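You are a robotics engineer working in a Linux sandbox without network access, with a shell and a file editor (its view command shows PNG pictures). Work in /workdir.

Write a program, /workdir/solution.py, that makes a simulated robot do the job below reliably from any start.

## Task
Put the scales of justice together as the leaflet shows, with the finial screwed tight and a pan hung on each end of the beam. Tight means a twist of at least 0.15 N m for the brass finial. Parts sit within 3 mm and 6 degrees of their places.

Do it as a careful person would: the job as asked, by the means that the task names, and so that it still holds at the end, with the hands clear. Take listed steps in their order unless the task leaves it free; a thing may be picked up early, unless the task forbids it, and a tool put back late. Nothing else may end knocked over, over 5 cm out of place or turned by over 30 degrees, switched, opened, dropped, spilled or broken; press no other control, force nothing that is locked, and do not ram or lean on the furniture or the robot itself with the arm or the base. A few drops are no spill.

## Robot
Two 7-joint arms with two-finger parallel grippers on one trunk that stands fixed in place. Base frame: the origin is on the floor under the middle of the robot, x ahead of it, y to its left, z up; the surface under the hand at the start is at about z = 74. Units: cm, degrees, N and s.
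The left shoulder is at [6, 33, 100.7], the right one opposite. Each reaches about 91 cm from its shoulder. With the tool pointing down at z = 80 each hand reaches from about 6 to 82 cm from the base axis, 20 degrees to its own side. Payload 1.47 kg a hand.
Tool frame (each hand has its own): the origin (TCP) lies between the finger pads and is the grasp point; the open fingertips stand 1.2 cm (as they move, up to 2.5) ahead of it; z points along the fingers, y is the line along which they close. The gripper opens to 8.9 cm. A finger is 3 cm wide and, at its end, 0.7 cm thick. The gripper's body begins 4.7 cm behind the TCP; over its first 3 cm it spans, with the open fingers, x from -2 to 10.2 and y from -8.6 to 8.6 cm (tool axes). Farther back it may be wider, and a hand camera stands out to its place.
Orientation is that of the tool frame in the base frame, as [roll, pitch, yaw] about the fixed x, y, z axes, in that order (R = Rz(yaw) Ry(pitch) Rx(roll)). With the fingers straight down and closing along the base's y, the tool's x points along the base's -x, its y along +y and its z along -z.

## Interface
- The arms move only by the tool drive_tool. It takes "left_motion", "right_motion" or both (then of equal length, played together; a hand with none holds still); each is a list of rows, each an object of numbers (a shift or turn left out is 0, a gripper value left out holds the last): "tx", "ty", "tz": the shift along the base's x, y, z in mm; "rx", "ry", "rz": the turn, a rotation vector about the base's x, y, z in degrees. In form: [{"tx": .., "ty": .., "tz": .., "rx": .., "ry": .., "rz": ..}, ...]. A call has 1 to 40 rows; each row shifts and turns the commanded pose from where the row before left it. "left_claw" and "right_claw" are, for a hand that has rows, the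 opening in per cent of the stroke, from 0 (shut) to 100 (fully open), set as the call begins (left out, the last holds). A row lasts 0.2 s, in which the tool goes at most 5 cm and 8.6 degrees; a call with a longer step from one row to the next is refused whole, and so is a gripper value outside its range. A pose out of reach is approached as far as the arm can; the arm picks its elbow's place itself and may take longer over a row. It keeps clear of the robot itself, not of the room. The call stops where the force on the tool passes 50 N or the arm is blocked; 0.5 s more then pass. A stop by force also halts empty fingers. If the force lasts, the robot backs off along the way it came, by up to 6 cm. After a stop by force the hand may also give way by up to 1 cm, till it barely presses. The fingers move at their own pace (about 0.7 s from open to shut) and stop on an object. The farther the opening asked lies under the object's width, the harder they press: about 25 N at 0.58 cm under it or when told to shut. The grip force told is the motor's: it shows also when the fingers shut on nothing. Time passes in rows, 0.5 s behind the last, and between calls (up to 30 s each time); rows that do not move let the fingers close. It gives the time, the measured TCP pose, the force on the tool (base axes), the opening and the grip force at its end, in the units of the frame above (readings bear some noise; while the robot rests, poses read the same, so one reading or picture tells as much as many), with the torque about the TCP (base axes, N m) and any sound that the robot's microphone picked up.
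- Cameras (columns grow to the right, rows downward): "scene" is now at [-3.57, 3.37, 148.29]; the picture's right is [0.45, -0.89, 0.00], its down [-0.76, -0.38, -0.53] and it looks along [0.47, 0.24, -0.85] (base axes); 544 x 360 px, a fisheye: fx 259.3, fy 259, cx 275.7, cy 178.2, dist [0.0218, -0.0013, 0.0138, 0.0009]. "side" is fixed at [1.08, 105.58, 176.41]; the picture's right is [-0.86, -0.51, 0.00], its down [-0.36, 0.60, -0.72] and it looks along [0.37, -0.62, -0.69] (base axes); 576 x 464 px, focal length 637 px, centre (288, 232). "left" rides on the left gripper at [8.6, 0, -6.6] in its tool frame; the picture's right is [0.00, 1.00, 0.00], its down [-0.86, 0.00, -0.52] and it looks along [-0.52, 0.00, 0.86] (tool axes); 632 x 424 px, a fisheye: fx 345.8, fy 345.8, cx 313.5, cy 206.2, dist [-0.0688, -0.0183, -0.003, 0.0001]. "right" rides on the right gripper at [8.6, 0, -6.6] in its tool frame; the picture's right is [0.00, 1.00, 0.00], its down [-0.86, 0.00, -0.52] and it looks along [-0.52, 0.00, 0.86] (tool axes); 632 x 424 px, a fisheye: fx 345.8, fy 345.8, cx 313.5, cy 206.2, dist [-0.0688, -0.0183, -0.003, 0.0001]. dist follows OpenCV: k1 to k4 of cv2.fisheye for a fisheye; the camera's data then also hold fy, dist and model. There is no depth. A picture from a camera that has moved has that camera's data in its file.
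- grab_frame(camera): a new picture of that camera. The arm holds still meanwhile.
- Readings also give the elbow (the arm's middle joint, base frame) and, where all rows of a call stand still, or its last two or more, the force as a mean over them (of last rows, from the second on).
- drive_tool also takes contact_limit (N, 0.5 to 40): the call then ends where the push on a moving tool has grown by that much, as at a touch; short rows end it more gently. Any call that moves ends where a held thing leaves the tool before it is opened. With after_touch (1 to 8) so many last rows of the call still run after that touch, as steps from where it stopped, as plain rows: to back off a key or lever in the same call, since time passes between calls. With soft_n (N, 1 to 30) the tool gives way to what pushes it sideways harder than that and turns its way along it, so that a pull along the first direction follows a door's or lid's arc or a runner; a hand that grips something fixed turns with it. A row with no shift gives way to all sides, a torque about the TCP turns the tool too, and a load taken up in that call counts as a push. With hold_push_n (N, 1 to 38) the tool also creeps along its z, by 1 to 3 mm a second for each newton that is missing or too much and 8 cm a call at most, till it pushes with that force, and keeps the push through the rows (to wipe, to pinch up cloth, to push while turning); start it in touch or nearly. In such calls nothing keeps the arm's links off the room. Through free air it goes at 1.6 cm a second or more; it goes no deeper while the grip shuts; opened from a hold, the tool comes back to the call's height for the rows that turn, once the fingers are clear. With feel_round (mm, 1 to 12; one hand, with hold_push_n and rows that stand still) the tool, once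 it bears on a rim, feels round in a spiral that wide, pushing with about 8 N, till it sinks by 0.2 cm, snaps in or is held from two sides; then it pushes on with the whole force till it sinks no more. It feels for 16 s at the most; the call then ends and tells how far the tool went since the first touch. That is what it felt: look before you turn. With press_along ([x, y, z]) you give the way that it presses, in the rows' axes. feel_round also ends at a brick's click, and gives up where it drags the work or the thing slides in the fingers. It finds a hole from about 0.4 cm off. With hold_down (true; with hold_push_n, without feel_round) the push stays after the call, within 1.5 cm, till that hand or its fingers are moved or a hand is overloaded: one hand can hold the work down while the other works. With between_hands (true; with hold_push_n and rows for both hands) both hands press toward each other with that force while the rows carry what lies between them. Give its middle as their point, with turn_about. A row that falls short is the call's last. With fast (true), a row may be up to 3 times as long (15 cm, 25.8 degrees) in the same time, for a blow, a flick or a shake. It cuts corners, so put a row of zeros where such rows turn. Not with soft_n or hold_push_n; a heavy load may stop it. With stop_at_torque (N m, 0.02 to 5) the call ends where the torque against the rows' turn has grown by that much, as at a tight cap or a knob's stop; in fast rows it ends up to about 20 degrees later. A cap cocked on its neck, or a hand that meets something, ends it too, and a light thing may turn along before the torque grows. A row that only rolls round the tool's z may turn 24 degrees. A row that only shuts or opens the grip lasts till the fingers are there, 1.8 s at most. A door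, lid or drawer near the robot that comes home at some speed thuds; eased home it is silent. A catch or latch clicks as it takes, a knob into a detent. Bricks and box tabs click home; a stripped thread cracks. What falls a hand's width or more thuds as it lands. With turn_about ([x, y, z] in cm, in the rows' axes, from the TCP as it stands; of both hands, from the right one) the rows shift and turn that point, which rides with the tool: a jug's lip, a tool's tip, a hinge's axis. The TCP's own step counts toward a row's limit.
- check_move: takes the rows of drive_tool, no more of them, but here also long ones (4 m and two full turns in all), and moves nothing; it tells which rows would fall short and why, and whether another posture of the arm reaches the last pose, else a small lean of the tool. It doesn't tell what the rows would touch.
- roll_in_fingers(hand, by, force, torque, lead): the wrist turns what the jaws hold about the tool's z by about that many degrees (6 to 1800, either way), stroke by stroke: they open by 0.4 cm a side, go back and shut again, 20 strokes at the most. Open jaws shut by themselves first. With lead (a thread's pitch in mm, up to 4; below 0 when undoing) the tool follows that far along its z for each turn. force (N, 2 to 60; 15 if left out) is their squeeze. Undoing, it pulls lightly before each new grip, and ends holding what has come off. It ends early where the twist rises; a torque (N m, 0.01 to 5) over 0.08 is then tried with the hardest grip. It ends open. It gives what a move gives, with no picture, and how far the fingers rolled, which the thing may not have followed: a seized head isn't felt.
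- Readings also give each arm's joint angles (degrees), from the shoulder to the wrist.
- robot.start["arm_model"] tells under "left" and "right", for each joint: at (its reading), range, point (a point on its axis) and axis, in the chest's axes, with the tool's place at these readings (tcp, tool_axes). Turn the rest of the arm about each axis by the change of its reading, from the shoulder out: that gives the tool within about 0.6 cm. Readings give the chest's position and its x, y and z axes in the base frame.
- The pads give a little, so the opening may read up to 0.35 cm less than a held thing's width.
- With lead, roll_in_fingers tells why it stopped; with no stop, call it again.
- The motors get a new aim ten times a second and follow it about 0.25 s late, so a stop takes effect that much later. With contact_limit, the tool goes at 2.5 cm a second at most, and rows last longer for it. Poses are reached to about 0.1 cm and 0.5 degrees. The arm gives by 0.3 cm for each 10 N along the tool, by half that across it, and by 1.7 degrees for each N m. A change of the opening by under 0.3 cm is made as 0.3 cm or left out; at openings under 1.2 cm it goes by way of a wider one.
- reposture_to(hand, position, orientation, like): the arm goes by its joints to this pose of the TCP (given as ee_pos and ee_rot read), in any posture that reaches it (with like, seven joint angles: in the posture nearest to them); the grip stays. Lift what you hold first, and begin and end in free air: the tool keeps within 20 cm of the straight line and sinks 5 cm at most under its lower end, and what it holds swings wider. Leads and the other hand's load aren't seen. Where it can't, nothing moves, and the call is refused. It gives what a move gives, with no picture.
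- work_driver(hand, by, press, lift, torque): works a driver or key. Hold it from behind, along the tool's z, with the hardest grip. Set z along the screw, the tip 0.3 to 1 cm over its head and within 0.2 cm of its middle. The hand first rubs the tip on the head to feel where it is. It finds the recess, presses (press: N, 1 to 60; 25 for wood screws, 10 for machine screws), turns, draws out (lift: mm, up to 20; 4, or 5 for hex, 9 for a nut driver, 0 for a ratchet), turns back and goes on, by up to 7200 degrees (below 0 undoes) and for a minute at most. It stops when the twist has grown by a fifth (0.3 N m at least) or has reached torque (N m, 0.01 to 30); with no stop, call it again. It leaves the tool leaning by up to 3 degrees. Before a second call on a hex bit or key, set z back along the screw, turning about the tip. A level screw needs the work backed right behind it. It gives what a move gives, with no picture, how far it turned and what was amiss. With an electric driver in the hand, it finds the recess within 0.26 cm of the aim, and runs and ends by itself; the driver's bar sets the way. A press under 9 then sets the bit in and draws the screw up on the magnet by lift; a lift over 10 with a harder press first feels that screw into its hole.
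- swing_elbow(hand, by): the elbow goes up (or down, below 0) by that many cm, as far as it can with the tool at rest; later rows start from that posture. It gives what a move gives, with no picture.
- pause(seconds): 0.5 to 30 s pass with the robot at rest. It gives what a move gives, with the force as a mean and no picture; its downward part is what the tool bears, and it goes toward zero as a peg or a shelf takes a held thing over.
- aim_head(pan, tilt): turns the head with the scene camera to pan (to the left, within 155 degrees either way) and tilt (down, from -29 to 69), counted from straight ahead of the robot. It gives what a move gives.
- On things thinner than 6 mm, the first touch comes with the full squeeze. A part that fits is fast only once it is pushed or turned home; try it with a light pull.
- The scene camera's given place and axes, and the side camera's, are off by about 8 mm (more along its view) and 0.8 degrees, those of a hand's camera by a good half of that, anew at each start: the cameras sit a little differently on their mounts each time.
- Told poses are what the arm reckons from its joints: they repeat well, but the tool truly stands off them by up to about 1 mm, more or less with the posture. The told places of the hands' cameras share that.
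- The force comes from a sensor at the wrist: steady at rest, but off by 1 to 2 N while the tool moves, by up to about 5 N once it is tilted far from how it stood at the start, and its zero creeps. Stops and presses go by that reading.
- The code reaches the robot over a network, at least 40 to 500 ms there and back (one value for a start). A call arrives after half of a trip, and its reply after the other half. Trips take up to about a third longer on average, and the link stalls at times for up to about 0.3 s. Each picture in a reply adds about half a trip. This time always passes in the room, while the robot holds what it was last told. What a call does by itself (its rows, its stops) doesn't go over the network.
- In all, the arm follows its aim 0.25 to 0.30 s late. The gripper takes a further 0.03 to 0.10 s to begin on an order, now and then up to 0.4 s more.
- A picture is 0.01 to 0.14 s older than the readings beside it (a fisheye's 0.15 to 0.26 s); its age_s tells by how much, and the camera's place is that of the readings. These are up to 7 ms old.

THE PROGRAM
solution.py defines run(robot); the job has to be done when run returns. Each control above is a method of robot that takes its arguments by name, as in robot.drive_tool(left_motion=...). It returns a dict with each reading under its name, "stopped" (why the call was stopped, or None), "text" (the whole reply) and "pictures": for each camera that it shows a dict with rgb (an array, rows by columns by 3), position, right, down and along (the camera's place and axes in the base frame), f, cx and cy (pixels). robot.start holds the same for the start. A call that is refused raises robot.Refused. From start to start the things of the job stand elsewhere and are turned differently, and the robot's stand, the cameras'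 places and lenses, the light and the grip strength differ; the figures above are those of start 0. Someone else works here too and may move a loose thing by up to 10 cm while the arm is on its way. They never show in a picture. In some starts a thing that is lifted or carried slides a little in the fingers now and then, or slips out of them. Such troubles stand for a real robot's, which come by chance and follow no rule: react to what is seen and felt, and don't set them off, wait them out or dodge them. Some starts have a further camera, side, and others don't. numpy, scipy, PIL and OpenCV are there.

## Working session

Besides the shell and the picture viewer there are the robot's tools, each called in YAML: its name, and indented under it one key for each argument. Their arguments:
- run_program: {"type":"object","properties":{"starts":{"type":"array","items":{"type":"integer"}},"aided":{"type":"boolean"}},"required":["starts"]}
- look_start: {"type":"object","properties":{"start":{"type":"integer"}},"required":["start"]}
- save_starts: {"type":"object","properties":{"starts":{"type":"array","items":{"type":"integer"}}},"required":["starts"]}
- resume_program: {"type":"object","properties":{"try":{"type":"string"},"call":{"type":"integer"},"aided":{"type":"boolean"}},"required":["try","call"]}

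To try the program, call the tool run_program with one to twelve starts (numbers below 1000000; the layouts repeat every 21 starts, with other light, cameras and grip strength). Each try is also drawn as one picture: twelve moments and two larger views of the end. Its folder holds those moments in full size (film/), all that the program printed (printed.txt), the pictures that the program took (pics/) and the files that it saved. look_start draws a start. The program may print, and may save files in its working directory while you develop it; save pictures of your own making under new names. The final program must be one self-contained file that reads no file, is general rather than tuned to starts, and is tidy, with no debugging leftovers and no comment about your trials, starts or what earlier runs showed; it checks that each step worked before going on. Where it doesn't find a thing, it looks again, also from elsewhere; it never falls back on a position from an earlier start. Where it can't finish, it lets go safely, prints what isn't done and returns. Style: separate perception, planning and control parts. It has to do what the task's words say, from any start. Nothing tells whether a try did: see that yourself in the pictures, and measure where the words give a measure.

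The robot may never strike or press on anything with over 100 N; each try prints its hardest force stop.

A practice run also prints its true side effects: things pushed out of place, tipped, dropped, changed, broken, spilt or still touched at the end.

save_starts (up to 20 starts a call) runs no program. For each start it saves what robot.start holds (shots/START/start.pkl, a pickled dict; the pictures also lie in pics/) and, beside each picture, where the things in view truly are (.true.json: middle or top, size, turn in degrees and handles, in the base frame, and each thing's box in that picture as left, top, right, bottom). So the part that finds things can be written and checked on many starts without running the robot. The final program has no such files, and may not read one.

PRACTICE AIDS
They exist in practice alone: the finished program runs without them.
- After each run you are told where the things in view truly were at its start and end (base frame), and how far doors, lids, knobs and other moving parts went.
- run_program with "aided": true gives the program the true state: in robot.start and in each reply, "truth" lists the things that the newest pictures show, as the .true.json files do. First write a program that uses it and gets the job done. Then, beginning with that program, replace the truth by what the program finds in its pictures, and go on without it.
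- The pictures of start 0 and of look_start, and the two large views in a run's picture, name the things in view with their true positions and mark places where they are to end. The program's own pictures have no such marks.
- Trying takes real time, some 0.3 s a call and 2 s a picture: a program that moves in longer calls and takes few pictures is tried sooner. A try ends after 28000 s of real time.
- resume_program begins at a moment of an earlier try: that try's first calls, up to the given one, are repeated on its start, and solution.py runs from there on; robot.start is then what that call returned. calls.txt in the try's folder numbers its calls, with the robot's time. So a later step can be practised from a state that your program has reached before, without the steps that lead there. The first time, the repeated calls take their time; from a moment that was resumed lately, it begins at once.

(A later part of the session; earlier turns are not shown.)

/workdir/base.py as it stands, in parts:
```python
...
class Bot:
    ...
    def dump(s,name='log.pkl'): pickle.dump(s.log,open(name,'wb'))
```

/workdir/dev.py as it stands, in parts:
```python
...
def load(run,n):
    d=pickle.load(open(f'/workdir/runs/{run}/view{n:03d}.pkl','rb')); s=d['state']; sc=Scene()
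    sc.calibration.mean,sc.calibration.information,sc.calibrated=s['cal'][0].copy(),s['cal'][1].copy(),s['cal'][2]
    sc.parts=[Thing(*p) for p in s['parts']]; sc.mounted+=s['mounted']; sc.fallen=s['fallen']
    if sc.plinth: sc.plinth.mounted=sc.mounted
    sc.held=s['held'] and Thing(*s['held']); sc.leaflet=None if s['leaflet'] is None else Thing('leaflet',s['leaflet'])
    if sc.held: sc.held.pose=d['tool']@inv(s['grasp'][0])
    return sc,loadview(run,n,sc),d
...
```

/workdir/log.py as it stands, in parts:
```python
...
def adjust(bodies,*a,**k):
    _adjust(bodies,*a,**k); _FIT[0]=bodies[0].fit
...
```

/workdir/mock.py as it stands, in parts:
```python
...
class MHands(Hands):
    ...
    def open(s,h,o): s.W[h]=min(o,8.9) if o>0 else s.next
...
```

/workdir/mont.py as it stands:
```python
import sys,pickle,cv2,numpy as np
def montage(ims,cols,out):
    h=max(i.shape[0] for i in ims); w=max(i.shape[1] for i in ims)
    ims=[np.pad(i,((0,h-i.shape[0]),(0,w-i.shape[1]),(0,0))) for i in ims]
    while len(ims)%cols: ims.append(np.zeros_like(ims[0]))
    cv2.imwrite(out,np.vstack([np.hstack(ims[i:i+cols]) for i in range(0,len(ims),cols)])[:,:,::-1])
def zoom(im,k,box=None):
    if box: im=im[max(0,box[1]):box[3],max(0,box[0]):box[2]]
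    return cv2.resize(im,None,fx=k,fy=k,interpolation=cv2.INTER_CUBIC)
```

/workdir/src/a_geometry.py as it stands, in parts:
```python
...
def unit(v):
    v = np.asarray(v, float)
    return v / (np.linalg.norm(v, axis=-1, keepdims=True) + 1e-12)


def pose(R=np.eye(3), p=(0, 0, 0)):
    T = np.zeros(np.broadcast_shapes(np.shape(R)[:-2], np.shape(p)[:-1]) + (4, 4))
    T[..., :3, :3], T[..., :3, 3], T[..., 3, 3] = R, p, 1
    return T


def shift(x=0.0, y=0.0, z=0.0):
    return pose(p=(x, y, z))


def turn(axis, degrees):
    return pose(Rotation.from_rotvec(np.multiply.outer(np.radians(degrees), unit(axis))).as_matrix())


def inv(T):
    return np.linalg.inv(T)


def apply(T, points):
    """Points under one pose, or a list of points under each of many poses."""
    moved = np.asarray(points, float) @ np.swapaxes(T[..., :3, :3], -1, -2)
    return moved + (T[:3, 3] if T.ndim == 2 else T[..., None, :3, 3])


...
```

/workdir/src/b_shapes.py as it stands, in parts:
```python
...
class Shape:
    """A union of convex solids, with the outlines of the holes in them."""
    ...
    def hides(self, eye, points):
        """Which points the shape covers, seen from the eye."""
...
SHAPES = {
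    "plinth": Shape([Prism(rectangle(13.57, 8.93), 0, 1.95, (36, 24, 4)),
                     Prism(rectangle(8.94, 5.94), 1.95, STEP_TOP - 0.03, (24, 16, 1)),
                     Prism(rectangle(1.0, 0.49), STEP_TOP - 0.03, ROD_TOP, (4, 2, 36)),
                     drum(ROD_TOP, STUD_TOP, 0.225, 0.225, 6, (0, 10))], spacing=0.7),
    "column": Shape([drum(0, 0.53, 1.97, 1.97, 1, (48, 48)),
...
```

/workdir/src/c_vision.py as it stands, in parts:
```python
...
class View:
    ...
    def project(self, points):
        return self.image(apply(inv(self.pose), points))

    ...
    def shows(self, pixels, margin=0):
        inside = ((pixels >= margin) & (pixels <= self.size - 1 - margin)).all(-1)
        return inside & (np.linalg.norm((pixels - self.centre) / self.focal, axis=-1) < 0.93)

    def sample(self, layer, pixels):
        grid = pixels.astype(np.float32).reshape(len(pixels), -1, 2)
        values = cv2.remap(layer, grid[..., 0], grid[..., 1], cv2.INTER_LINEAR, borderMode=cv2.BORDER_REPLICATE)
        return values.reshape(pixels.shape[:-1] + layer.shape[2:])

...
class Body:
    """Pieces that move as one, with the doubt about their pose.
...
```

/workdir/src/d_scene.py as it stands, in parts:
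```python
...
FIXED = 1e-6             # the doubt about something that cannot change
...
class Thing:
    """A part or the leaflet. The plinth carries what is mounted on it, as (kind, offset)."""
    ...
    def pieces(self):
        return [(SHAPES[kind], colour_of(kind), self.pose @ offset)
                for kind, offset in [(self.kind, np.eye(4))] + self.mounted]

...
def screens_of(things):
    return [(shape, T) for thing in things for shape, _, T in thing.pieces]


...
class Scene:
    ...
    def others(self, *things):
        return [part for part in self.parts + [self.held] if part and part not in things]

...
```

View /workdir/v/a.png

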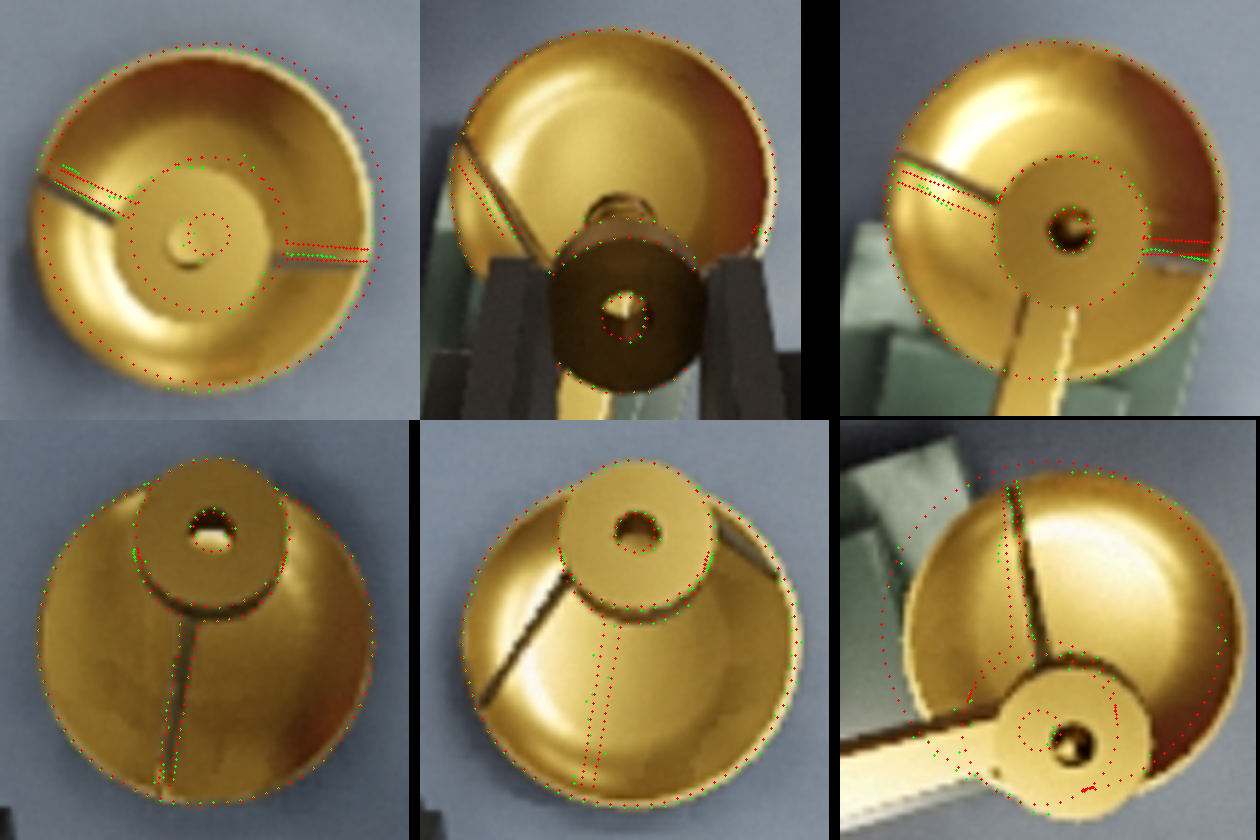

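```bash
cd /workdir && pkill -f mock.py; cat > t.py <<'E'
from dev import *
cases=[]
for run in sorted(glob.glob('runs/02[12]_start*')):
    run=run[5:]
    for f in sorted(glob.glob(f'runs/{run}/view*.pkl')):
        n=int(f[-7:-4]); d=pickle.load(open(f,'rb')); s=d['state']
        if not s['cal'][2]: continue
        tr=[t for t in d['truth'] or [] if t['name']=='hanging pan' and t['tilt']<5]
        cam=np.array(d['picture']['position'])
        tr=[t for t in tr if np.linalg.norm(cam-t['centre'])<27]
        if not tr: continue
        sc,v,d=load(run,n)
        for t in tr:
            T=shift(*t['centre'])@turn(Z,t['yaw'])@shift(z=-4.3)
            if not v.shows(v.project(T[:3,3])): continue
            scr=[(sh,P) for sh,P in screens_of(sc.others()) if np.linalg.norm(P[:3,3]-T[:3,3])>2]
            b=Body(Thing('pan',T).pieces,T@shift(z=5),(.3,.3,.3,.03,.03,FIXED)); adjust([b],[v],scr,(10,6,3,2))
            if b.fit>0.5: cases.append((run,n,b.pieces[0][2],'held' if sc.held and sc.held.kind=='pan' and np.linalg.norm(sc.held.pose[:3,3]-T[:3,3])<2 else 'hung' if T[2,3]>78 else 'table'))
print(len(cases)); pickle.dump(cases,open('/tmp/pans.pkl','wb'))
E
time python3 t.py; cat > t2.py <<'E'
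from dev import *
cases=pickle.load(open('/tmp/pans.pkl','rb')); out=[]
A=np.arange(-90,90,1.)
for run,n,T,state in cases:
    sc,view,d=load(run,n); screens=[(sh,P) for sh,P in screens_of(sc.others()) if np.linalg.norm(P[:3,3]-T[:3,3])>2]
    turned = T @ turn(Z, A)
    stays = np.vstack([np.linspace(cone.a, cone.b, 24)[2:-2] for cone in SHAPES["pan"].solids[2:]])
    points, bare = apply(turned, stays), Shape(SHAPES["pan"].solids[:2])
    along = np.diff(points.reshape(len(turned), 2, -1, 3), axis=2)[:, :, :1].repeat(len(stays) // 2, 2).reshape(points.shape)
    eye = view.pose[:3, 3]
    across = unit(np.cross(along, points - eye)) * (0.13 + 0.005 * np.linalg.norm(points - eye, axis=-1, keepdims=True))
    left, middle, right = (view.sample(view.smooth, view.project(points + side * across)) for side in (-1, 0, 1))
    seen = view.shows(view.project(points))
    for shape, place in [(bare, T), view.fingers] + screens:
        seen &= ~shape.hides(apply(inv(place), eye), apply(inv(place), points.reshape(-1, 3))).reshape(seen.shape)
    out.append((run,n,state,left.astype(np.float16),middle.astype(np.float16),right.astype(np.float16),seen))
pickle.dump(out,open('/tmp/pans2.pkl','wb'))
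E
python3 t2.py
```

```text
221
real	0m9.691s
user	0m9.719s
sys	0m0.144s
```

```bash
cd /workdir && cat > t2.py <<'E'
import pickle,numpy as np
D=pickle.load(open('/tmp/pans2.pkl','rb')); A=np.arange(-90,90,1.)
def sm(m): return m+np.roll(m,1)*.7+np.roll(m,-1)*.7
def old(l,m,r,s): return sm((np.sqrt(np.sqrt(np.maximum(((m-l)*(m-r)).sum(-1),0)))*s).sum(1))
def dark(l,m,r,s,p=.5,b=0):
    c=np.maximum((np.minimum(l,r)-m).mean(-1),0); return sm(((c**p-b)*s).sum(1))
def mix(l,m,r,s,p=.5,b=0,w=.4):
    d=np.maximum((np.minimum(l,r)-m),0); br=np.maximum(m-np.maximum(l,r),0)
    c=np.linalg.norm(d+w*br,axis=-1); return sm(((np.maximum(c-b,0)**p)*s).sum(1))
def mixb(l,m,r,s,p=.5,w=.4):
    d=np.maximum((np.minimum(l,r)-m),0); br=np.maximum(m-np.maximum(l,r),0)
    c=np.linalg.norm(d+w*br,axis=-1)**p; base=np.median(c[s]) if s.any() else 0; return sm(((c-base)*s).sum(1))
for name,f in [('old',old),('dark',dark),('dark1',lambda *a:dark(*a,p=1)),('mix',mix),('mix b4',lambda *a:mix(*a,b=4)),('mix b8',lambda *a:mix(*a,b=8)),('mix b8 w1',lambda *a:mix(*a,b=8,w=1)),('mix b6 p.7',lambda *a:mix(*a,b=6,p=.7)),('mixb',mixb)]:
    res={};bad=[]
    for run,n,state,l,m,r,s in D:
        M=f(*[x.astype(np.float32) for x in (l,m,r)],s)
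        e=A[M.argmax()]; e2=A[(M*(1+.6*np.exp(-.5*((A-6)/12)**2))).argmax()]; e3=A[(M*(np.abs(A-6)<20)).argmax()]
        res.setdefault(state,[]).append((e,e2,e3))
        if abs(e3)>2.5: bad.append((run[-2:],n,state,int(e3),int(s[90].sum())))
    print(name,{k:(len(v),(np.abs(v)>2.5).sum(0).tolist()) for k,v in res.items()}); print('    ',bad[:12])
E
python3 t2.py
```

```text
old {'table': (57, [5, 5, 4]), 'held': (60, [0, 0, 0]), 'hung': (104, [26, 13, 13])}
     [('32', 38, 'hung', 3, 40), ('32', 39, 'hung', 9, 40), ('32', 40, 'hung', 8, 40), ('26', 42, 'hung', -3, 40), ('26', 43, 'hung', -3, 40), ('26', 44, 'hung', -4, 40), ('27', 33, 'hung', -13, 0), ('28', 18, 'table', -4, 9), ('28', 19, 'table', -3, 13), ('28', 43, 'hung', 3, 26), ('28', 44, 'hung', 3, 25), ('34', 12, 'table', -90, 0)]
dark {'table': (57, [9, 8, 8]), 'held': (60, [5, 5, 5]), 'hung': (104, [12, 18, 12])}
     [('32', 38, 'hung', 3, 40), ('32', 39, 'hung', 4, 40), ('32', 40, 'hung', 6, 40), ('32', 41, 'hung', -7, 20), ('26', 41, 'held', 3, 40), ('26', 42, 'hung', -5, 40), ('27', 10, 'table', -4, 20), ('27', 33, 'hung', -90, 0), ('27', 41, 'hung', -6, 20), ('27', 46, 'hung', -5, 23), ('27', 50, 'hung', -7, 21), ('28', 18, 'table', 18, 9)]
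dark1 {'table': (57, [8, 4, 5]), 'held': (60, [5, 5, 5]), 'hung': (104, [11, 11, 11])}
     [('32', 38, 'hung', 3, 40), ('32', 39, 'hung', 3, 40), ('32', 40, 'hung', 3, 40), ('32', 41, 'hung', -7, 20), ('26', 41, 'held', 3, 40), ('26', 42, 'hung', -5, 40), ('26', 44, 'hung', -3, 40), ('27', 33, 'hung', -90, 0), ('27', 41, 'hung', -6, 20), ('27', 46, 'hung', -5, 23), ('27', 50, 'hung', -7, 21), ('28', 18, 'table', 18, 9)]
mix {'table': (57, [7, 4, 6]), 'held': (60, [0, 0, 0]), 'hung': (104, [11, 12, 7])}
     [('32', 38, 'hung', 3, 40), ('32', 39, 'hung', 4, 40), ('32', 40, 'hung', 4, 40), ('26', 42, 'hung', -5, 40), ('27', 33, 'hung', -13, 0), ('28', 18, 'table', 19, 9), ('28', 19, 'table', -3, 13), ('34', 12, 'table', -90, 0), ('34', 17, 'table', -11, 40), ('34', 38, 'hung', 3, 30), ('34', 49, 'hung', 25, 6), ('36', 38, 'table', -5, 7)]
mix b4 {'table': (57, [7, 3, 6]), 'held': (60, [0, 0, 0]), 'hung': (104, [6, 12, 5])}
     [('32', 40, 'hung', 4, 40), ('26', 42, 'hung', -5, 40), ('26', 43, 'hung', -3, 40), ('27', 33, 'hung', -90, 0), ('28', 18, 'table', -3, 9), ('28', 19, 'table', -3, 13), ('34', 12, 'table', -90, 0), ('34', 17, 'table', -11, 40), ('34', 49, 'hung', 25, 6), ('36', 38, 'table', -5, 7), ('36', 40, 'table', -5, 7)]
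mix b8 {'table': (57, [6, 3, 5]), 'held': (60, [3, 0, 0]), 'hung': (104, [7, 12, 6])}
     [('32', 41, 'hung', 24, 20), ('26', 42, 'hung', -4, 40), ('27', 33, 'hung', -90, 0), ('27', 41, 'hung', -7, 20), ('27', 46, 'hung', -13, 23), ('28', 18, 'table', 18, 9), ('28', 19, 'table', -3, 13), ('34', 12, 'table', -90, 0), ('34', 17, 'table', -11, 40), ('34', 49, 'hung', 25, 6), ('36', 38, 'table', -5, 7)]
mix b8 w1 {'table': (57, [5, 3, 4]), 'held': (60, [0, 0, 0]), 'hung': (104, [12, 10, 6])}
     [('32', 41, 'hung', 25, 20), ('26', 42, 'hung', -4, 40), ('26', 43, 'hung', -3, 40), ('26', 44, 'hung', -4, 40), ('27', 33, 'hung', -90, 0), ('28', 18, 'table', 18, 9), ('28', 19, 'table', -3, 13), ('34', 12, 'table', -90, 0), ('34', 17, 'table', -11, 40), ('34', 49, 'hung', 25, 6)]
mix b6 p.7 {'table': (57, [6, 3, 5]), 'held': (60, [2, 0, 0]), 'hung': (104, [7, 9, 6])}
     [('32', 41, 'hung', 24, 20), ('26', 42, 'hung', -4, 40), ('27', 33, 'hung', -90, 0), ('27', 41, 'hung', -7, 20), ('27', 46, 'hung', -13, 23), ('28', 18, 'table', 18, 9), ('28', 19, 'table', -3, 13), ('34', 12, 'table', -90, 0), ('34', 17, 'table', -10, 40), ('34', 49, 'hung', 25, 6), ('36', 38, 'table', -5, 7)]
mixb {'table': (57, [7, 4, 6]), 'held': (60, [0, 0, 0]), 'hung': (104, [8, 11, 7])}
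     [('32', 38, 'hung', 3, 40), ('32', 39, 'hung', 4, 40), ('32', 40, 'hung', 4, 40), ('26', 42, 'hung', -5, 40), ('27', 33, 'hung', -9, 0), ('28', 18, 'table', -3, 9), ('28', 19, 'table', -3, 13), ('34', 12, 'table', -90, 0), ('34', 17, 'table', -11, 40), ('34', 38, 'hung', 3, 30), ('34', 49, 'hung', 25, 6), ('36', 38, 'table', -5, 7)]
```

```bash
cd /workdir && for r in 022_start26 022_start28; do grep -v "route (" runs/$r/out.txt | grep -A16 -m1 "  drag (" | sed -e "s/'\(left\|right\)_motion'/\1/" | cut -c1-200; done; grep -B3 -A3 -m1 "plinth is not where" runs/022_start28/out.txt | cut -c1-200
```

```text
  drag (3.2s) plinth cost 0.4 left w1.00 tool [75.83 19.84 87.87] tilt 20 -> table [73.33 19.91 73.97] yaw 97.7 lean 0.0
   #25 t=68 drive {left: 1, 'left_claw': 27.0} -> p[58.02, 31.99, 103.0] r[179.8, -15.0, -90.0] F[0.4, 0.1, -0.4] T0.0 w2.37 J[-34, 10, 32, 97, 10, 76, -95] 
   #26 t=73 drive {left: 16} -> p[73.16, 19.39, 95.34] r[180.0, -19.8, 7.9] F[-0.1, 0.4, -0.1] T-0.02 w2.37 J[2, 31, 15, 84, -20, 49, 32] 
  view 7 call 28
  _confirm (0.1s) plinth True [76.31 19.9  73.97] yaw 97.8 lean 0.0 fit 0.90 rise 0.00
   #29 t=76 drive {left: 1} -> p[73.39, 19.55, 94.44] r[180.0, -19.8, 7.9] F[0.2, 0.3, 0.0] T-0.02 w2.37 J[2, 32, 14, 84, -20, 48, 32] 
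   #30 t=81 drive {left: 17, 'contact_limit': 6.0} -> p[75.79, 19.8, 87.84] r[180.0, -19.8, 7.9] F[0.3, 0.4, 0.0] T-0.01 w2.37 J[3, 40, 12, 81, -22, 42, 33] 
   #31 t=82 drive {left: 1, 'left_claw': 0.0} -> p[75.78, 19.79, 87.85] r[180.0, -19.8, 7.9] F[-0.3, 0.4, 0.3] T-0.01 w0.99 J[3, 40, 12, 81, -22, 42, 33] 
   #32 t=86 drive {left: 7} -> p[72.93, 19.76, 88.35] r[180.0, -19.9, 7.8] F[0.3, 0.4, -8.3] T-0.03 w0.99 J[3, 34, 12, 90, -22, 39, 35] 
   #33 t=87 drive {left: 1} -> p[72.92, 19.73, 88.06] r[180.0, -20.1, 7.8] F[1.3, -0.3, -4.8] T-0.04 w0.99 J[3, 34, 12, 91, -22, 38, 35] 
   #34 t=90 drive {left: 1, 'left_claw': 27.0} -> p[72.84, 19.74, 87.96] r[180.0, -20.0, 7.8] F[0.4, 0.4, -0.1] T-0.01 w2.37 J[3, 34, 12, 91, -22, 38, 35] 
   #35 t=93 drive {left: 11} -> p[70.12, 19.41, 95.43] r[180.0, -20.0, 7.8] F[0.6, 0.2, -0.1] T-0.02 w2.37 J[2, 24, 14, 94, -18, 45, 33] 
  view 8 call 37
  _confirm (0.1s) plinth True [74.11 19.91 73.97] yaw 97.3 lean 0.0 fit 0.84 rise 0.00
  workable (0.0s) [74.11 19.91 73.97] yaw 97.3 lean 0.0 False
  workable (1.5s) [71.11 19.91 73.97] yaw 97.3 lean 0.0 True
  drag (1.7s) plinth cost 0.4 left w1.00 tool [73.6  19.84 87.87] tilt 20 -> table [71.11 19.91 73.97] yaw 97.3 lean 0.0
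  drag (4.4s) plinth cost 0.4 left w1.00 tool [69.53  1.69 87.88] tilt 20 -> table [67.04  1.69 73.99] yaw 90.9 lean 0.0
   #25 t=59 drive {left: 1, 'left_claw': 27.0} -> p[57.97, 31.97, 102.97] r[-180.0, -14.9, -90.1] F[0.1, 0.2, -0.2] T0.01 w2.41 J[-34, 10, 32, 97, 10, 75, -96] 
   #26 t=63 drive {left: 15} -> p[66.74, 1.64, 95.45] r[-179.9, -20.0, 1.2] F[-0.2, -0.8, -0.2] T0.05 w2.41 J[16, 32, 18, 82, -26, 52, 45] 
  view 7 call 28
  _confirm (0.1s) plinth True [64.87 -4.2  73.99] yaw 91.8 lean 0.0 fit 0.70 rise 0.00
the plinth is not where it was
  workable (2.4s) [64.87 -4.2  73.99] yaw 91.8 lean 0.0 True
  choose (1.9s) column cost 4.9 left w3.20 tool [76.41 22.69 85.43] tilt 12 -> seat [64.87 -4.2  76.99] yaw 91.8 lean 0.0
   #29 t=68 drive {left: 1, 'left_claw': 51.7} -> p[66.73, 1.66, 95.45] r[-179.9, -19.9, 1.1] F[0.0, -0.7, -0.1] T0.04 w4.61 J[16, 32, 18, 82, -25, 52, 45] 
   #30 t=71 drive {left: 10} -> p[74.72, 22.74, 93.26] r[179.9, -12.3, 0.2] F[-0.1, -0.7, -0.2] T0.03 w4.61 J[-4, 39, 19, 73, -17, 58, 18] 
  view 8 call 32
  _confirm (0.0s) column True [76.42 22.69 73.99] yaw -0.0 lean 0.0 fit 0.86 rise 0.00
   #33 t=73 drive {left: 1} -> p[74.75, 22.67, 92.29] r[180.0, -12.3, 0.2] F[-0.5, -0.5, -0.2] T0.02 w4.61 J[-4, 40, 19, 74, -17, 57, 18] 
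   #34 t=77 drive {left: 17, 'contact_limit': 6.0} -> p[76.29, 22.68, 85.37] r[180.0, -12.3, 0.2] F[-0.4, -0.4, 0.0] T0.02 w4.61 J[-3, 47, 17, 72, -18, 51, 18] 
   #35 t=78 drive {left: 1, 'left_claw': 0.0} -> p[76.27, 22.68, 85.39] r[-179.7, -12.3, 0.1] F[-0.6, -0.1, -0.2] T0.03 w3.20 J[-2, 47, 17, 72, -19, 51, 19] 
   #36 t=82 drive {left: 16} -> p[64.76, -4.18, 103.79] r[-179.9, -11.7, -13.0] F[-0.4, -0.2, -4.1] T0.02 w3.20 J[22, 42, 24, 51, -21, 79, 28] 
  view 9 call 38
   #26 t=63 drive {'left_motion': 15} -> p[66.74, 1.64, 95.45] r[-179.9, -20.0, 1.2] F[-0.2, -0.8, -0.2] T0.05 w2.41 J[16, 32, 18, 82, -26, 52, 45] 
  view 7 call 28
  _confirm (0.1s) plinth True [64.87 -4.2  73.99] yaw 91.8 lean 0.0 fit 0.70 rise 0.00
the plinth is not where it was
  workable (2.4s) [64.87 -4.2  73.99] yaw 91.8 lean 0.0 True
  choose (1.9s) column cost 4.9 left w3.20 tool [76.41 22.69 85.43] tilt 12 -> seat [64.87 -4.2  76.99] yaw 91.8 lean 0.0
   #29 t=68 drive {'left_motion': 1, 'left_claw': 51.7} -> p[66.73, 1.66, 95.45] r[-179.9, -19.9, 1.1] F[0.0, -0.7, -0.1] T0.04 w4.61 J[16, 32, 18, 82, -25, 52, 45] 
```

```bash
cd /workdir && wc -l src/*.py log.py mock.py dev.py && cat src/a_geometry.py src/b_shapes.py
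```

```text
   104 src/a_geometry.py
   238 src/b_shapes.py
   270 src/c_vision.py
   459 src/d_scene.py
    83 src/e_kinematics.py
    97 src/f_grasps.py
   316 src/g_planner.py
   102 src/h_control.py
   539 src/i_job.py
    57 log.py
    92 mock.py
    44 dev.py
  2401 total
"""Put the scales of justice together: column, beam, finial and two pans.

Perception fits known shapes to the hand cameras' pictures, planning chooses
grasps and clear paths for both arms, and control carries them out and checks
each step by touch and by sight.  Lengths are in cm; poses are 4 x 4 matrices.
"""

from collections import Counter, namedtuple

import cv2
import numpy as np
from scipy.ndimage import map_coordinates, uniform_filter
from scipy.sparse.csgraph import dijkstra
from scipy.spatial import cKDTree
from scipy.spatial.transform import Rotation

HANDS = ("left", "right")


class Trouble(Exception):
    """A step did not go as planned."""


class Surprise(Trouble):
    """A thing is no longer where it was."""


# ---------------------------------------------------------------------------
# Geometry
# ---------------------------------------------------------------------------

X, Y, Z = np.eye(3)


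def unit(v):
    v = np.asarray(v, float)
    return v / (np.linalg.norm(v, axis=-1, keepdims=True) + 1e-12)


def pose(R=np.eye(3), p=(0, 0, 0)):
    T = np.zeros(np.broadcast_shapes(np.shape(R)[:-2], np.shape(p)[:-1]) + (4, 4))
    T[..., :3, :3], T[..., :3, 3], T[..., 3, 3] = R, p, 1
    return T


def shift(x=0.0, y=0.0, z=0.0):
    return pose(p=(x, y, z))


def turn(axis, degrees):
    return pose(Rotation.from_rotvec(np.multiply.outer(np.radians(degrees), unit(axis))).as_matrix())


def inv(T):
    return np.linalg.inv(T)


def apply(T, points):
    """Points under one pose, or a list of points under each of many poses."""
    moved = np.asarray(points, float) @ np.swapaxes(T[..., :3, :3], -1, -2)
    return moved + (T[:3, 3] if T.ndim == 2 else T[..., None, :3, 3])


def twist(v):
    """The pose for a shift (cm) and a rotation vector (rad)."""
    return pose(Rotation.from_rotvec(v[..., 3:]).as_matrix(), v[..., :3])


def rotation_vector(start, end):
    """The turn from one pose to another about the base's axes, in degrees."""
    return Rotation.from_matrix(end[:3, :3] @ start[:3, :3].T).as_rotvec(degrees=True)


def apart(a, b):
    """The distance (cm) and the angle (degrees) between two poses."""
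    return np.linalg.norm(a[:3, 3] - b[:3, 3]), np.linalg.norm(rotation_vector(a, b))


def between(a, b, shares):
    """Poses on the straight way from a to b."""
    turns = Rotation.from_rotvec(np.multiply.outer(shares, rotation_vector(a, b)), degrees=True).as_matrix()
    return pose(turns @ a[:3, :3], a[:3, 3] + np.multiply.outer(shares, b[:3, 3] - a[:3, 3]))


def line(a, b, step=1.5):
    """Closely spaced poses from a to b, without a itself."""
    distance, angle = apart(a, b)
    return between(a, b, np.linspace(0, 1, 2 + int(max(distance / step, angle / 6)))[1:])


def lean(T):
    """The angle between a pose's z axis and the vertical, in degrees."""
    return np.degrees(np.arccos(np.clip(T[..., 2, 2], -1, 1)))


def heading(T):
    return np.degrees(np.arctan2(T[1, 0], T[0, 0]))


def hand_down(position, azimuth=0.0, tilt=0.0):
    """A tool pointing down, its camera towards the azimuth, its fingers tilted that way."""
    return shift(*position) @ turn(Z, azimuth) @ turn(Y, -tilt) @ turn(X, 180)


# ---------------------------------------------------------------------------
# Shapes of the parts (each has its origin in the middle of its underside)
# ---------------------------------------------------------------------------

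STEP_TOP = 3.0           # upper step of the plinth
ROD_TOP = 14.85          # shoulder between the flat rod and its threaded stud
FINIAL_SEAT = 14.95      # where the finial is tight on the beam
THREAD_TOP = 15.5        # where the finial comes to rest before it is screwed
STUD_TOP = 16.4
COLUMN_HEIGHT = 11.0
BEAM_HEIGHT = 0.95
PIN_SPAN = 8.5           # from the middle of the beam to a pin
PIN_TOP = 2.5
BOSS_BOTTOM, BOSS_TOP = 7.5, 8.6
FINIAL_DRUM = 1.7
FINIAL_RADIUS = 1.225
FINIAL_HEIGHT = 3.84


def circle(count):
    angle = np.arange(count) * 2 * np.pi / max(count, 1)
    return np.c_[np.cos(angle), np.sin(angle), np.zeros(count)]


def segment(a, b, count):
    """Sample points on a straight edge and its direction at each."""
    a, b = np.array(a, float), np.array(b, float)
    steps = (np.arange(count)[:, None] + 1) / (count + 1)
    return a + steps * (b - a), np.tile(unit(b - a), (count, 1))


def joined(edges):
    return np.vstack([points for points, _ in edges]), np.vstack([directions for _, directions in edges])


def rectangle(length, width):
    return np.array([(-1, -1), (1, -1), (1, 1), (-1, 1)]) * (length / 2, width / 2)


class Prism:
    """A convex prism along a frame's z; samples are per long, short and upright edge."""

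    def __init__(self, outline, low, high, samples=(0, 0, 0), frame=np.eye(4)):
        outline = np.array(outline, float)
        following = np.roll(outline, -1, axis=0)
        side = unit(following - outline)
        normals = np.c_[side[:, 1], -side[:, 0], np.zeros(len(side))]
        self.normals = np.vstack([normals, Z, -Z]) @ frame[:3, :3].T
        self.offsets = np.r_[(normals[:, :2] * outline).sum(1), high, -low] + self.normals @ frame[:3, 3]
        self.corners = apply(frame, [(*p, z) for z in (low, high) for p in outline])
        edges = []
        for i, (a, b) in enumerate(zip(outline, following)):
            edges += [segment((*a, z), (*b, z), samples[i % 2]) for z in (low, high)]
            edges.append(segment((*a, low), (*a, high), samples[2]))
        points, directions = joined(edges)
        self.edges = apply(frame, points), directions @ frame[:3, :3].T

    def contour(self, eye):
        return self.edges


class Cone:
    """A cone frustum; samples are per side line, rims per end circle."""

    def __init__(self, a, b, radius_a, radius_b, samples=0, rims=(0, 0)):
        self.a, self.b = np.array(a, float), np.array(b, float)
        self.radii, self.samples = (radius_a, radius_b), samples
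        w = unit(self.b - self.a)
        u = unit(np.cross(w, X if abs(w[0]) < 0.9 else Y))
        self.axes = np.array([u, np.cross(w, u), w])
        self.slope = (radius_b - radius_a) / np.linalg.norm(self.b - self.a)
        spokes = circle(16) @ self.axes
        normals = unit(spokes - self.slope * w)
        self.normals = np.vstack([normals, w, -w])
        self.offsets = np.r_[(normals * (self.a + 0.98 * radius_a * spokes)).sum(1), w @ self.b, -w @ self.a]
        self.corners = np.vstack([self.a + radius_a * spokes, self.b + radius_b * spokes])
        rings = [circle(count) @ self.axes for count in rims]
        self.rims = (np.vstack([self.a + radius_a * rings[0], self.b + radius_b * rings[1]]),
                     np.cross(w, np.vstack(rings)))

    def contour(self, eye):
        x, y, h = self.axes @ (eye - self.a)
        cosine = (self.radii[0] + self.slope * h) / (np.hypot(x, y) + 1e-9)
        edges = [self.rims]
        if abs(cosine) < 0.95:
            for angle in np.arctan2(y, x) + np.array([1, -1]) * np.arccos(cosine):
                spoke = np.cos(angle) * self.axes[0] + np.sin(angle) * self.axes[1]
                edges.append(segment(self.a + self.radii[0] * spoke, self.b + self.radii[1] * spoke, self.samples))
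        return joined(edges)


def drum(low, high, radius_low, radius_high, samples=0, rims=(0, 0), x=0.0):
    return Cone((x, 0, low), (x, 0, high), radius_low, radius_high, samples, rims)


def round_hole(radius, z, count):
    return radius * circle(count) + z * Z, np.cross(Z, circle(count))


def slot_hole(length, width, z):
    corners = rectangle(length, width)
    return joined([segment((*corners[i], z), (*corners[(i + 1) % 4], z), (8, 4)[i % 2]) for i in range(4)])


def surface(solid, spacing):
    """Points spread over the sides and both ends of a solid."""
    def spread(a, b):
        return np.linspace(a, b, 2 + int(np.linalg.norm(b - a, axis=-1).max() / spacing))

    rings = [spread(ring, np.roll(ring, -1, axis=0)) for ring in solid.corners.reshape(2, -1, 3)]
    count = min(len(ring) for ring in rings)
    low, high = (np.linspace(ring[0], ring[-1], count).reshape(-1, 3) for ring in rings)
    sheets = [spread(low, high)] + [spread(ring, ring * 0 + ring.mean(0)) for ring in (low, high)]
    return np.vstack([sheet.reshape(-1, 3) for sheet in sheets])


class Shape:
    """A union of convex solids, with the outlines of the holes in them."""

    def __init__(self, solids, holes=(), spacing=None):
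        self.solids, self.holes = solids, list(holes)
        self.corners = np.vstack([solid.corners for solid in solids])
        self.splits = np.cumsum([len(solid.corners) for solid in solids])[:-1]
        self.middle = (self.corners.min(0) + self.corners.max(0)) / 2
        if spacing:
            points = np.vstack([self.corners] + [surface(solid, spacing) for solid in solids])
            self.cloud = points[np.unique(np.round(points / spacing), axis=0, return_index=True)[1]]

    def contour(self, eye):
        return joined([solid.contour(eye) for solid in self.solids] + self.holes)

    def hides(self, eye, points):
        """Which points the shape covers, seen from the eye."""
        hidden = np.zeros(len(points), bool)
        for solid in self.solids:
            rate = (points - eye) @ solid.normals.T
            rate[np.abs(rate) < 1e-9] = 1e-9
            crossing = (solid.offsets - 0.01 - solid.normals @ eye) / rate
            enter = np.where(rate < 0, crossing, 0).max(1)
            leave = np.where(rate > 0, crossing, 1).min(1)
            hidden |= enter < np.minimum(leave, 1)
        return hidden


def beam_half(side):
    x = side * PIN_SPAN
    arm = side * np.array([(1.45, -0.65), (8.3, -0.38), (8.3, 0.38), (1.45, 0.65)])
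    return [Prism(arm, 0.04, BEAM_HEIGHT - 0.04, (20, 0, 0)),
            drum(0.04, BEAM_HEIGHT - 0.04, 0.61, 0.61, 2, (20, 20), x),
            drum(BEAM_HEIGHT - 0.04, 2.1, 0.2, 0.2, 5, x=x),
            drum(2.1, PIN_TOP, 0.2, 0.08, 1, (0, 4), x)]


LEAFLET_WIDTH, LEAFLET_DEPTH, LEAFLET_HEIGHT = 42.2, 15.0, 26.5

SHAPES = {
    "plinth": Shape([Prism(rectangle(13.57, 8.93), 0, 1.95, (36, 24, 4)),
                     Prism(rectangle(8.94, 5.94), 1.95, STEP_TOP - 0.03, (24, 16, 1)),
                     Prism(rectangle(1.0, 0.49), STEP_TOP - 0.03, ROD_TOP, (4, 2, 36)),
                     drum(ROD_TOP, STUD_TOP, 0.225, 0.225, 6, (0, 10))], spacing=0.7),
    "column": Shape([drum(0, 0.53, 1.97, 1.97, 1, (48, 48)),
                     drum(0.53, 1.2, 1.97, 1.27, 2),
                     drum(1.2, 8.9, 1.275, 1.275, 24),
                     drum(8.9, 9.5, 1.15, 1.15, 1),
                     drum(9.5, 10.43, 1.15, 1.645, 2),
                     drum(10.43, COLUMN_HEIGHT, 1.645, 1.645, 2, (48, 48))],
                    [round_hole(0.57, COLUMN_HEIGHT, 20), round_hole(0.57, 0, 20)], spacing=0.6),
    "beam": Shape([Prism(rectangle(2.92, 1.95), 0.02, BEAM_HEIGHT - 0.02, (10, 7, 2))] + beam_half(1) + beam_half(-1),
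                  [slot_hole(1.02, 0.52, BEAM_HEIGHT - 0.02), slot_hole(1.02, 0.52, 0.02)], spacing=0.45),
    "finial": Shape([drum(0, FINIAL_DRUM, FINIAL_RADIUS, FINIAL_RADIUS, 10, (40, 40)),
                     drum(FINIAL_DRUM, 2.05, FINIAL_RADIUS, 0.55, 2),
                     drum(2.05, 2.74, 0.55, 0.9, 3),
                     drum(2.74, 3.4, 0.9, 0.51, 3),
                     drum(3.4, FINIAL_HEIGHT, 0.51, 0.05, 2)],
                    [round_hole(0.26, 0, 10)], spacing=0.5),
    "pan": Shape([drum(0, 0.84, 2.4, 3.4, 0, (0, 80)),
                  drum(BOSS_BOTTOM, BOSS_TOP, 1.09, 1.09, 4, (36, 36))]
                 + [Cone((0, side * 3.23, 0.84), (0, side * 1.09, 7.9), 0.118, 0.118, 20) for side in (1, -1)],
                 [round_hole(0.29, BOSS_TOP, 14)], spacing=0.5),
    # The leaflet leans on a stand behind its lower edge, which lies along y.
    "leaflet": Shape([Prism([(0, 0), (LEAFLET_DEPTH + 4, 0), (LEAFLET_DEPTH + 0.5, LEAFLET_HEIGHT),
                             (LEAFLET_DEPTH, LEAFLET_HEIGHT)], -LEAFLET_WIDTH / 2, LEAFLET_WIDTH / 2,
                            frame=turn(X, 90))], spacing=2.5),
}
ROUND = ("column", "finial")


def symmetries(kind):
    """The turns about its own axis that leave a part as it is."""
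    return turn(Z, np.arange(0, 360, 15 if kind in ROUND else 180))


def resting(kind, attitude):
    """The pose of a part that lies in this attitude on the plane z = 0, its middle over the origin."""
    shape = SHAPES[kind]
    return shift(*-apply(attitude, shape.middle)[:2], -apply(attitude, shape.corners)[:, 2].min()) @ attitude


# How each part can rest on the table, with the headings that look different.
RESTS = {
    "plinth": [(np.eye(4), range(0, 180, 10))],
    "column": [(np.eye(4), [0]), (turn(Y, 91.8), range(0, 360, 12)), (turn(Y, 180), [0])],
    "beam": [(np.eye(4), range(0, 180, 5)), (turn(X, 90), range(0, 360, 6)), (turn(X, 121), range(0, 360, 6))],
    "finial": [(turn(Y, 90), range(0, 360, 15)), (np.eye(4), [0])],
    "pan": [(np.eye(4), range(0, 180, 10))]
    + [(turn(Y, 106.6) @ turn(Z, roll), range(0, 360, 15)) for roll in (0, 45, 90, 135)],
}

FINGER_HALF_WIDTH = 1.55
FULL_OPENING = 8.9
CAMERA_BOX = ((3.0, 10.5), (-2.3, 2.3), (-11.5, -5.2))


def fingertip(opening):
    """How far the fingertips stand ahead of the TCP; they swing on links."""
    return -2.97 + np.sqrt(5.47 ** 2 - (opening - 1.9) ** 2 / 4)


def hand_boxes(opening):
    """The hand in its tool frame as x, y and z spans; the first four boxes are the fingers' ends."""
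    tip, gap = fingertip(opening), opening / 2
    wide = (-FINGER_HALF_WIDTH, FINGER_HALF_WIDTH)
    fingers = [(wide, (gap, gap + 0.65), (tip - 3.9, tip)),
               ((-0.85, 0.85), (gap + 0.6, gap + 1.35), (tip - 3.9, tip - 0.6)),
               (wide, (gap, gap + 2.2), (-4.7, tip - 3.8)),
               ((-0.8, 0.8), (gap + 2, 5.6 + 0.36 * opening), (-8.0, tip - 4.8))]
    body = [((-3.0, 3.3), (-5.3, 5.3), (-8.0, -4.7)),
            ((-3.8, 3.8), (-5.3, 5.3), (-16.0, -8.0)),
            ((-5.9, -3.0), (-1.9, 1.9), (-12.2, -7.7)),
            ((-4.5, 4.5), (-4.5, 4.5), (-26.0, -16.0))]
    return np.sort([(x, side * np.array(y), z) for x, y, z in fingers for side in (1, -1)] + body)


def hand_shape(opening, margin):
    return Shape([Prism([(x0, y0), (x1, y0), (x1, y1), (x0, y1)], z0, z1)
                  for (x0, x1), (y0, y1), (z0, z1) in hand_boxes(opening) + (-margin, margin)])
```

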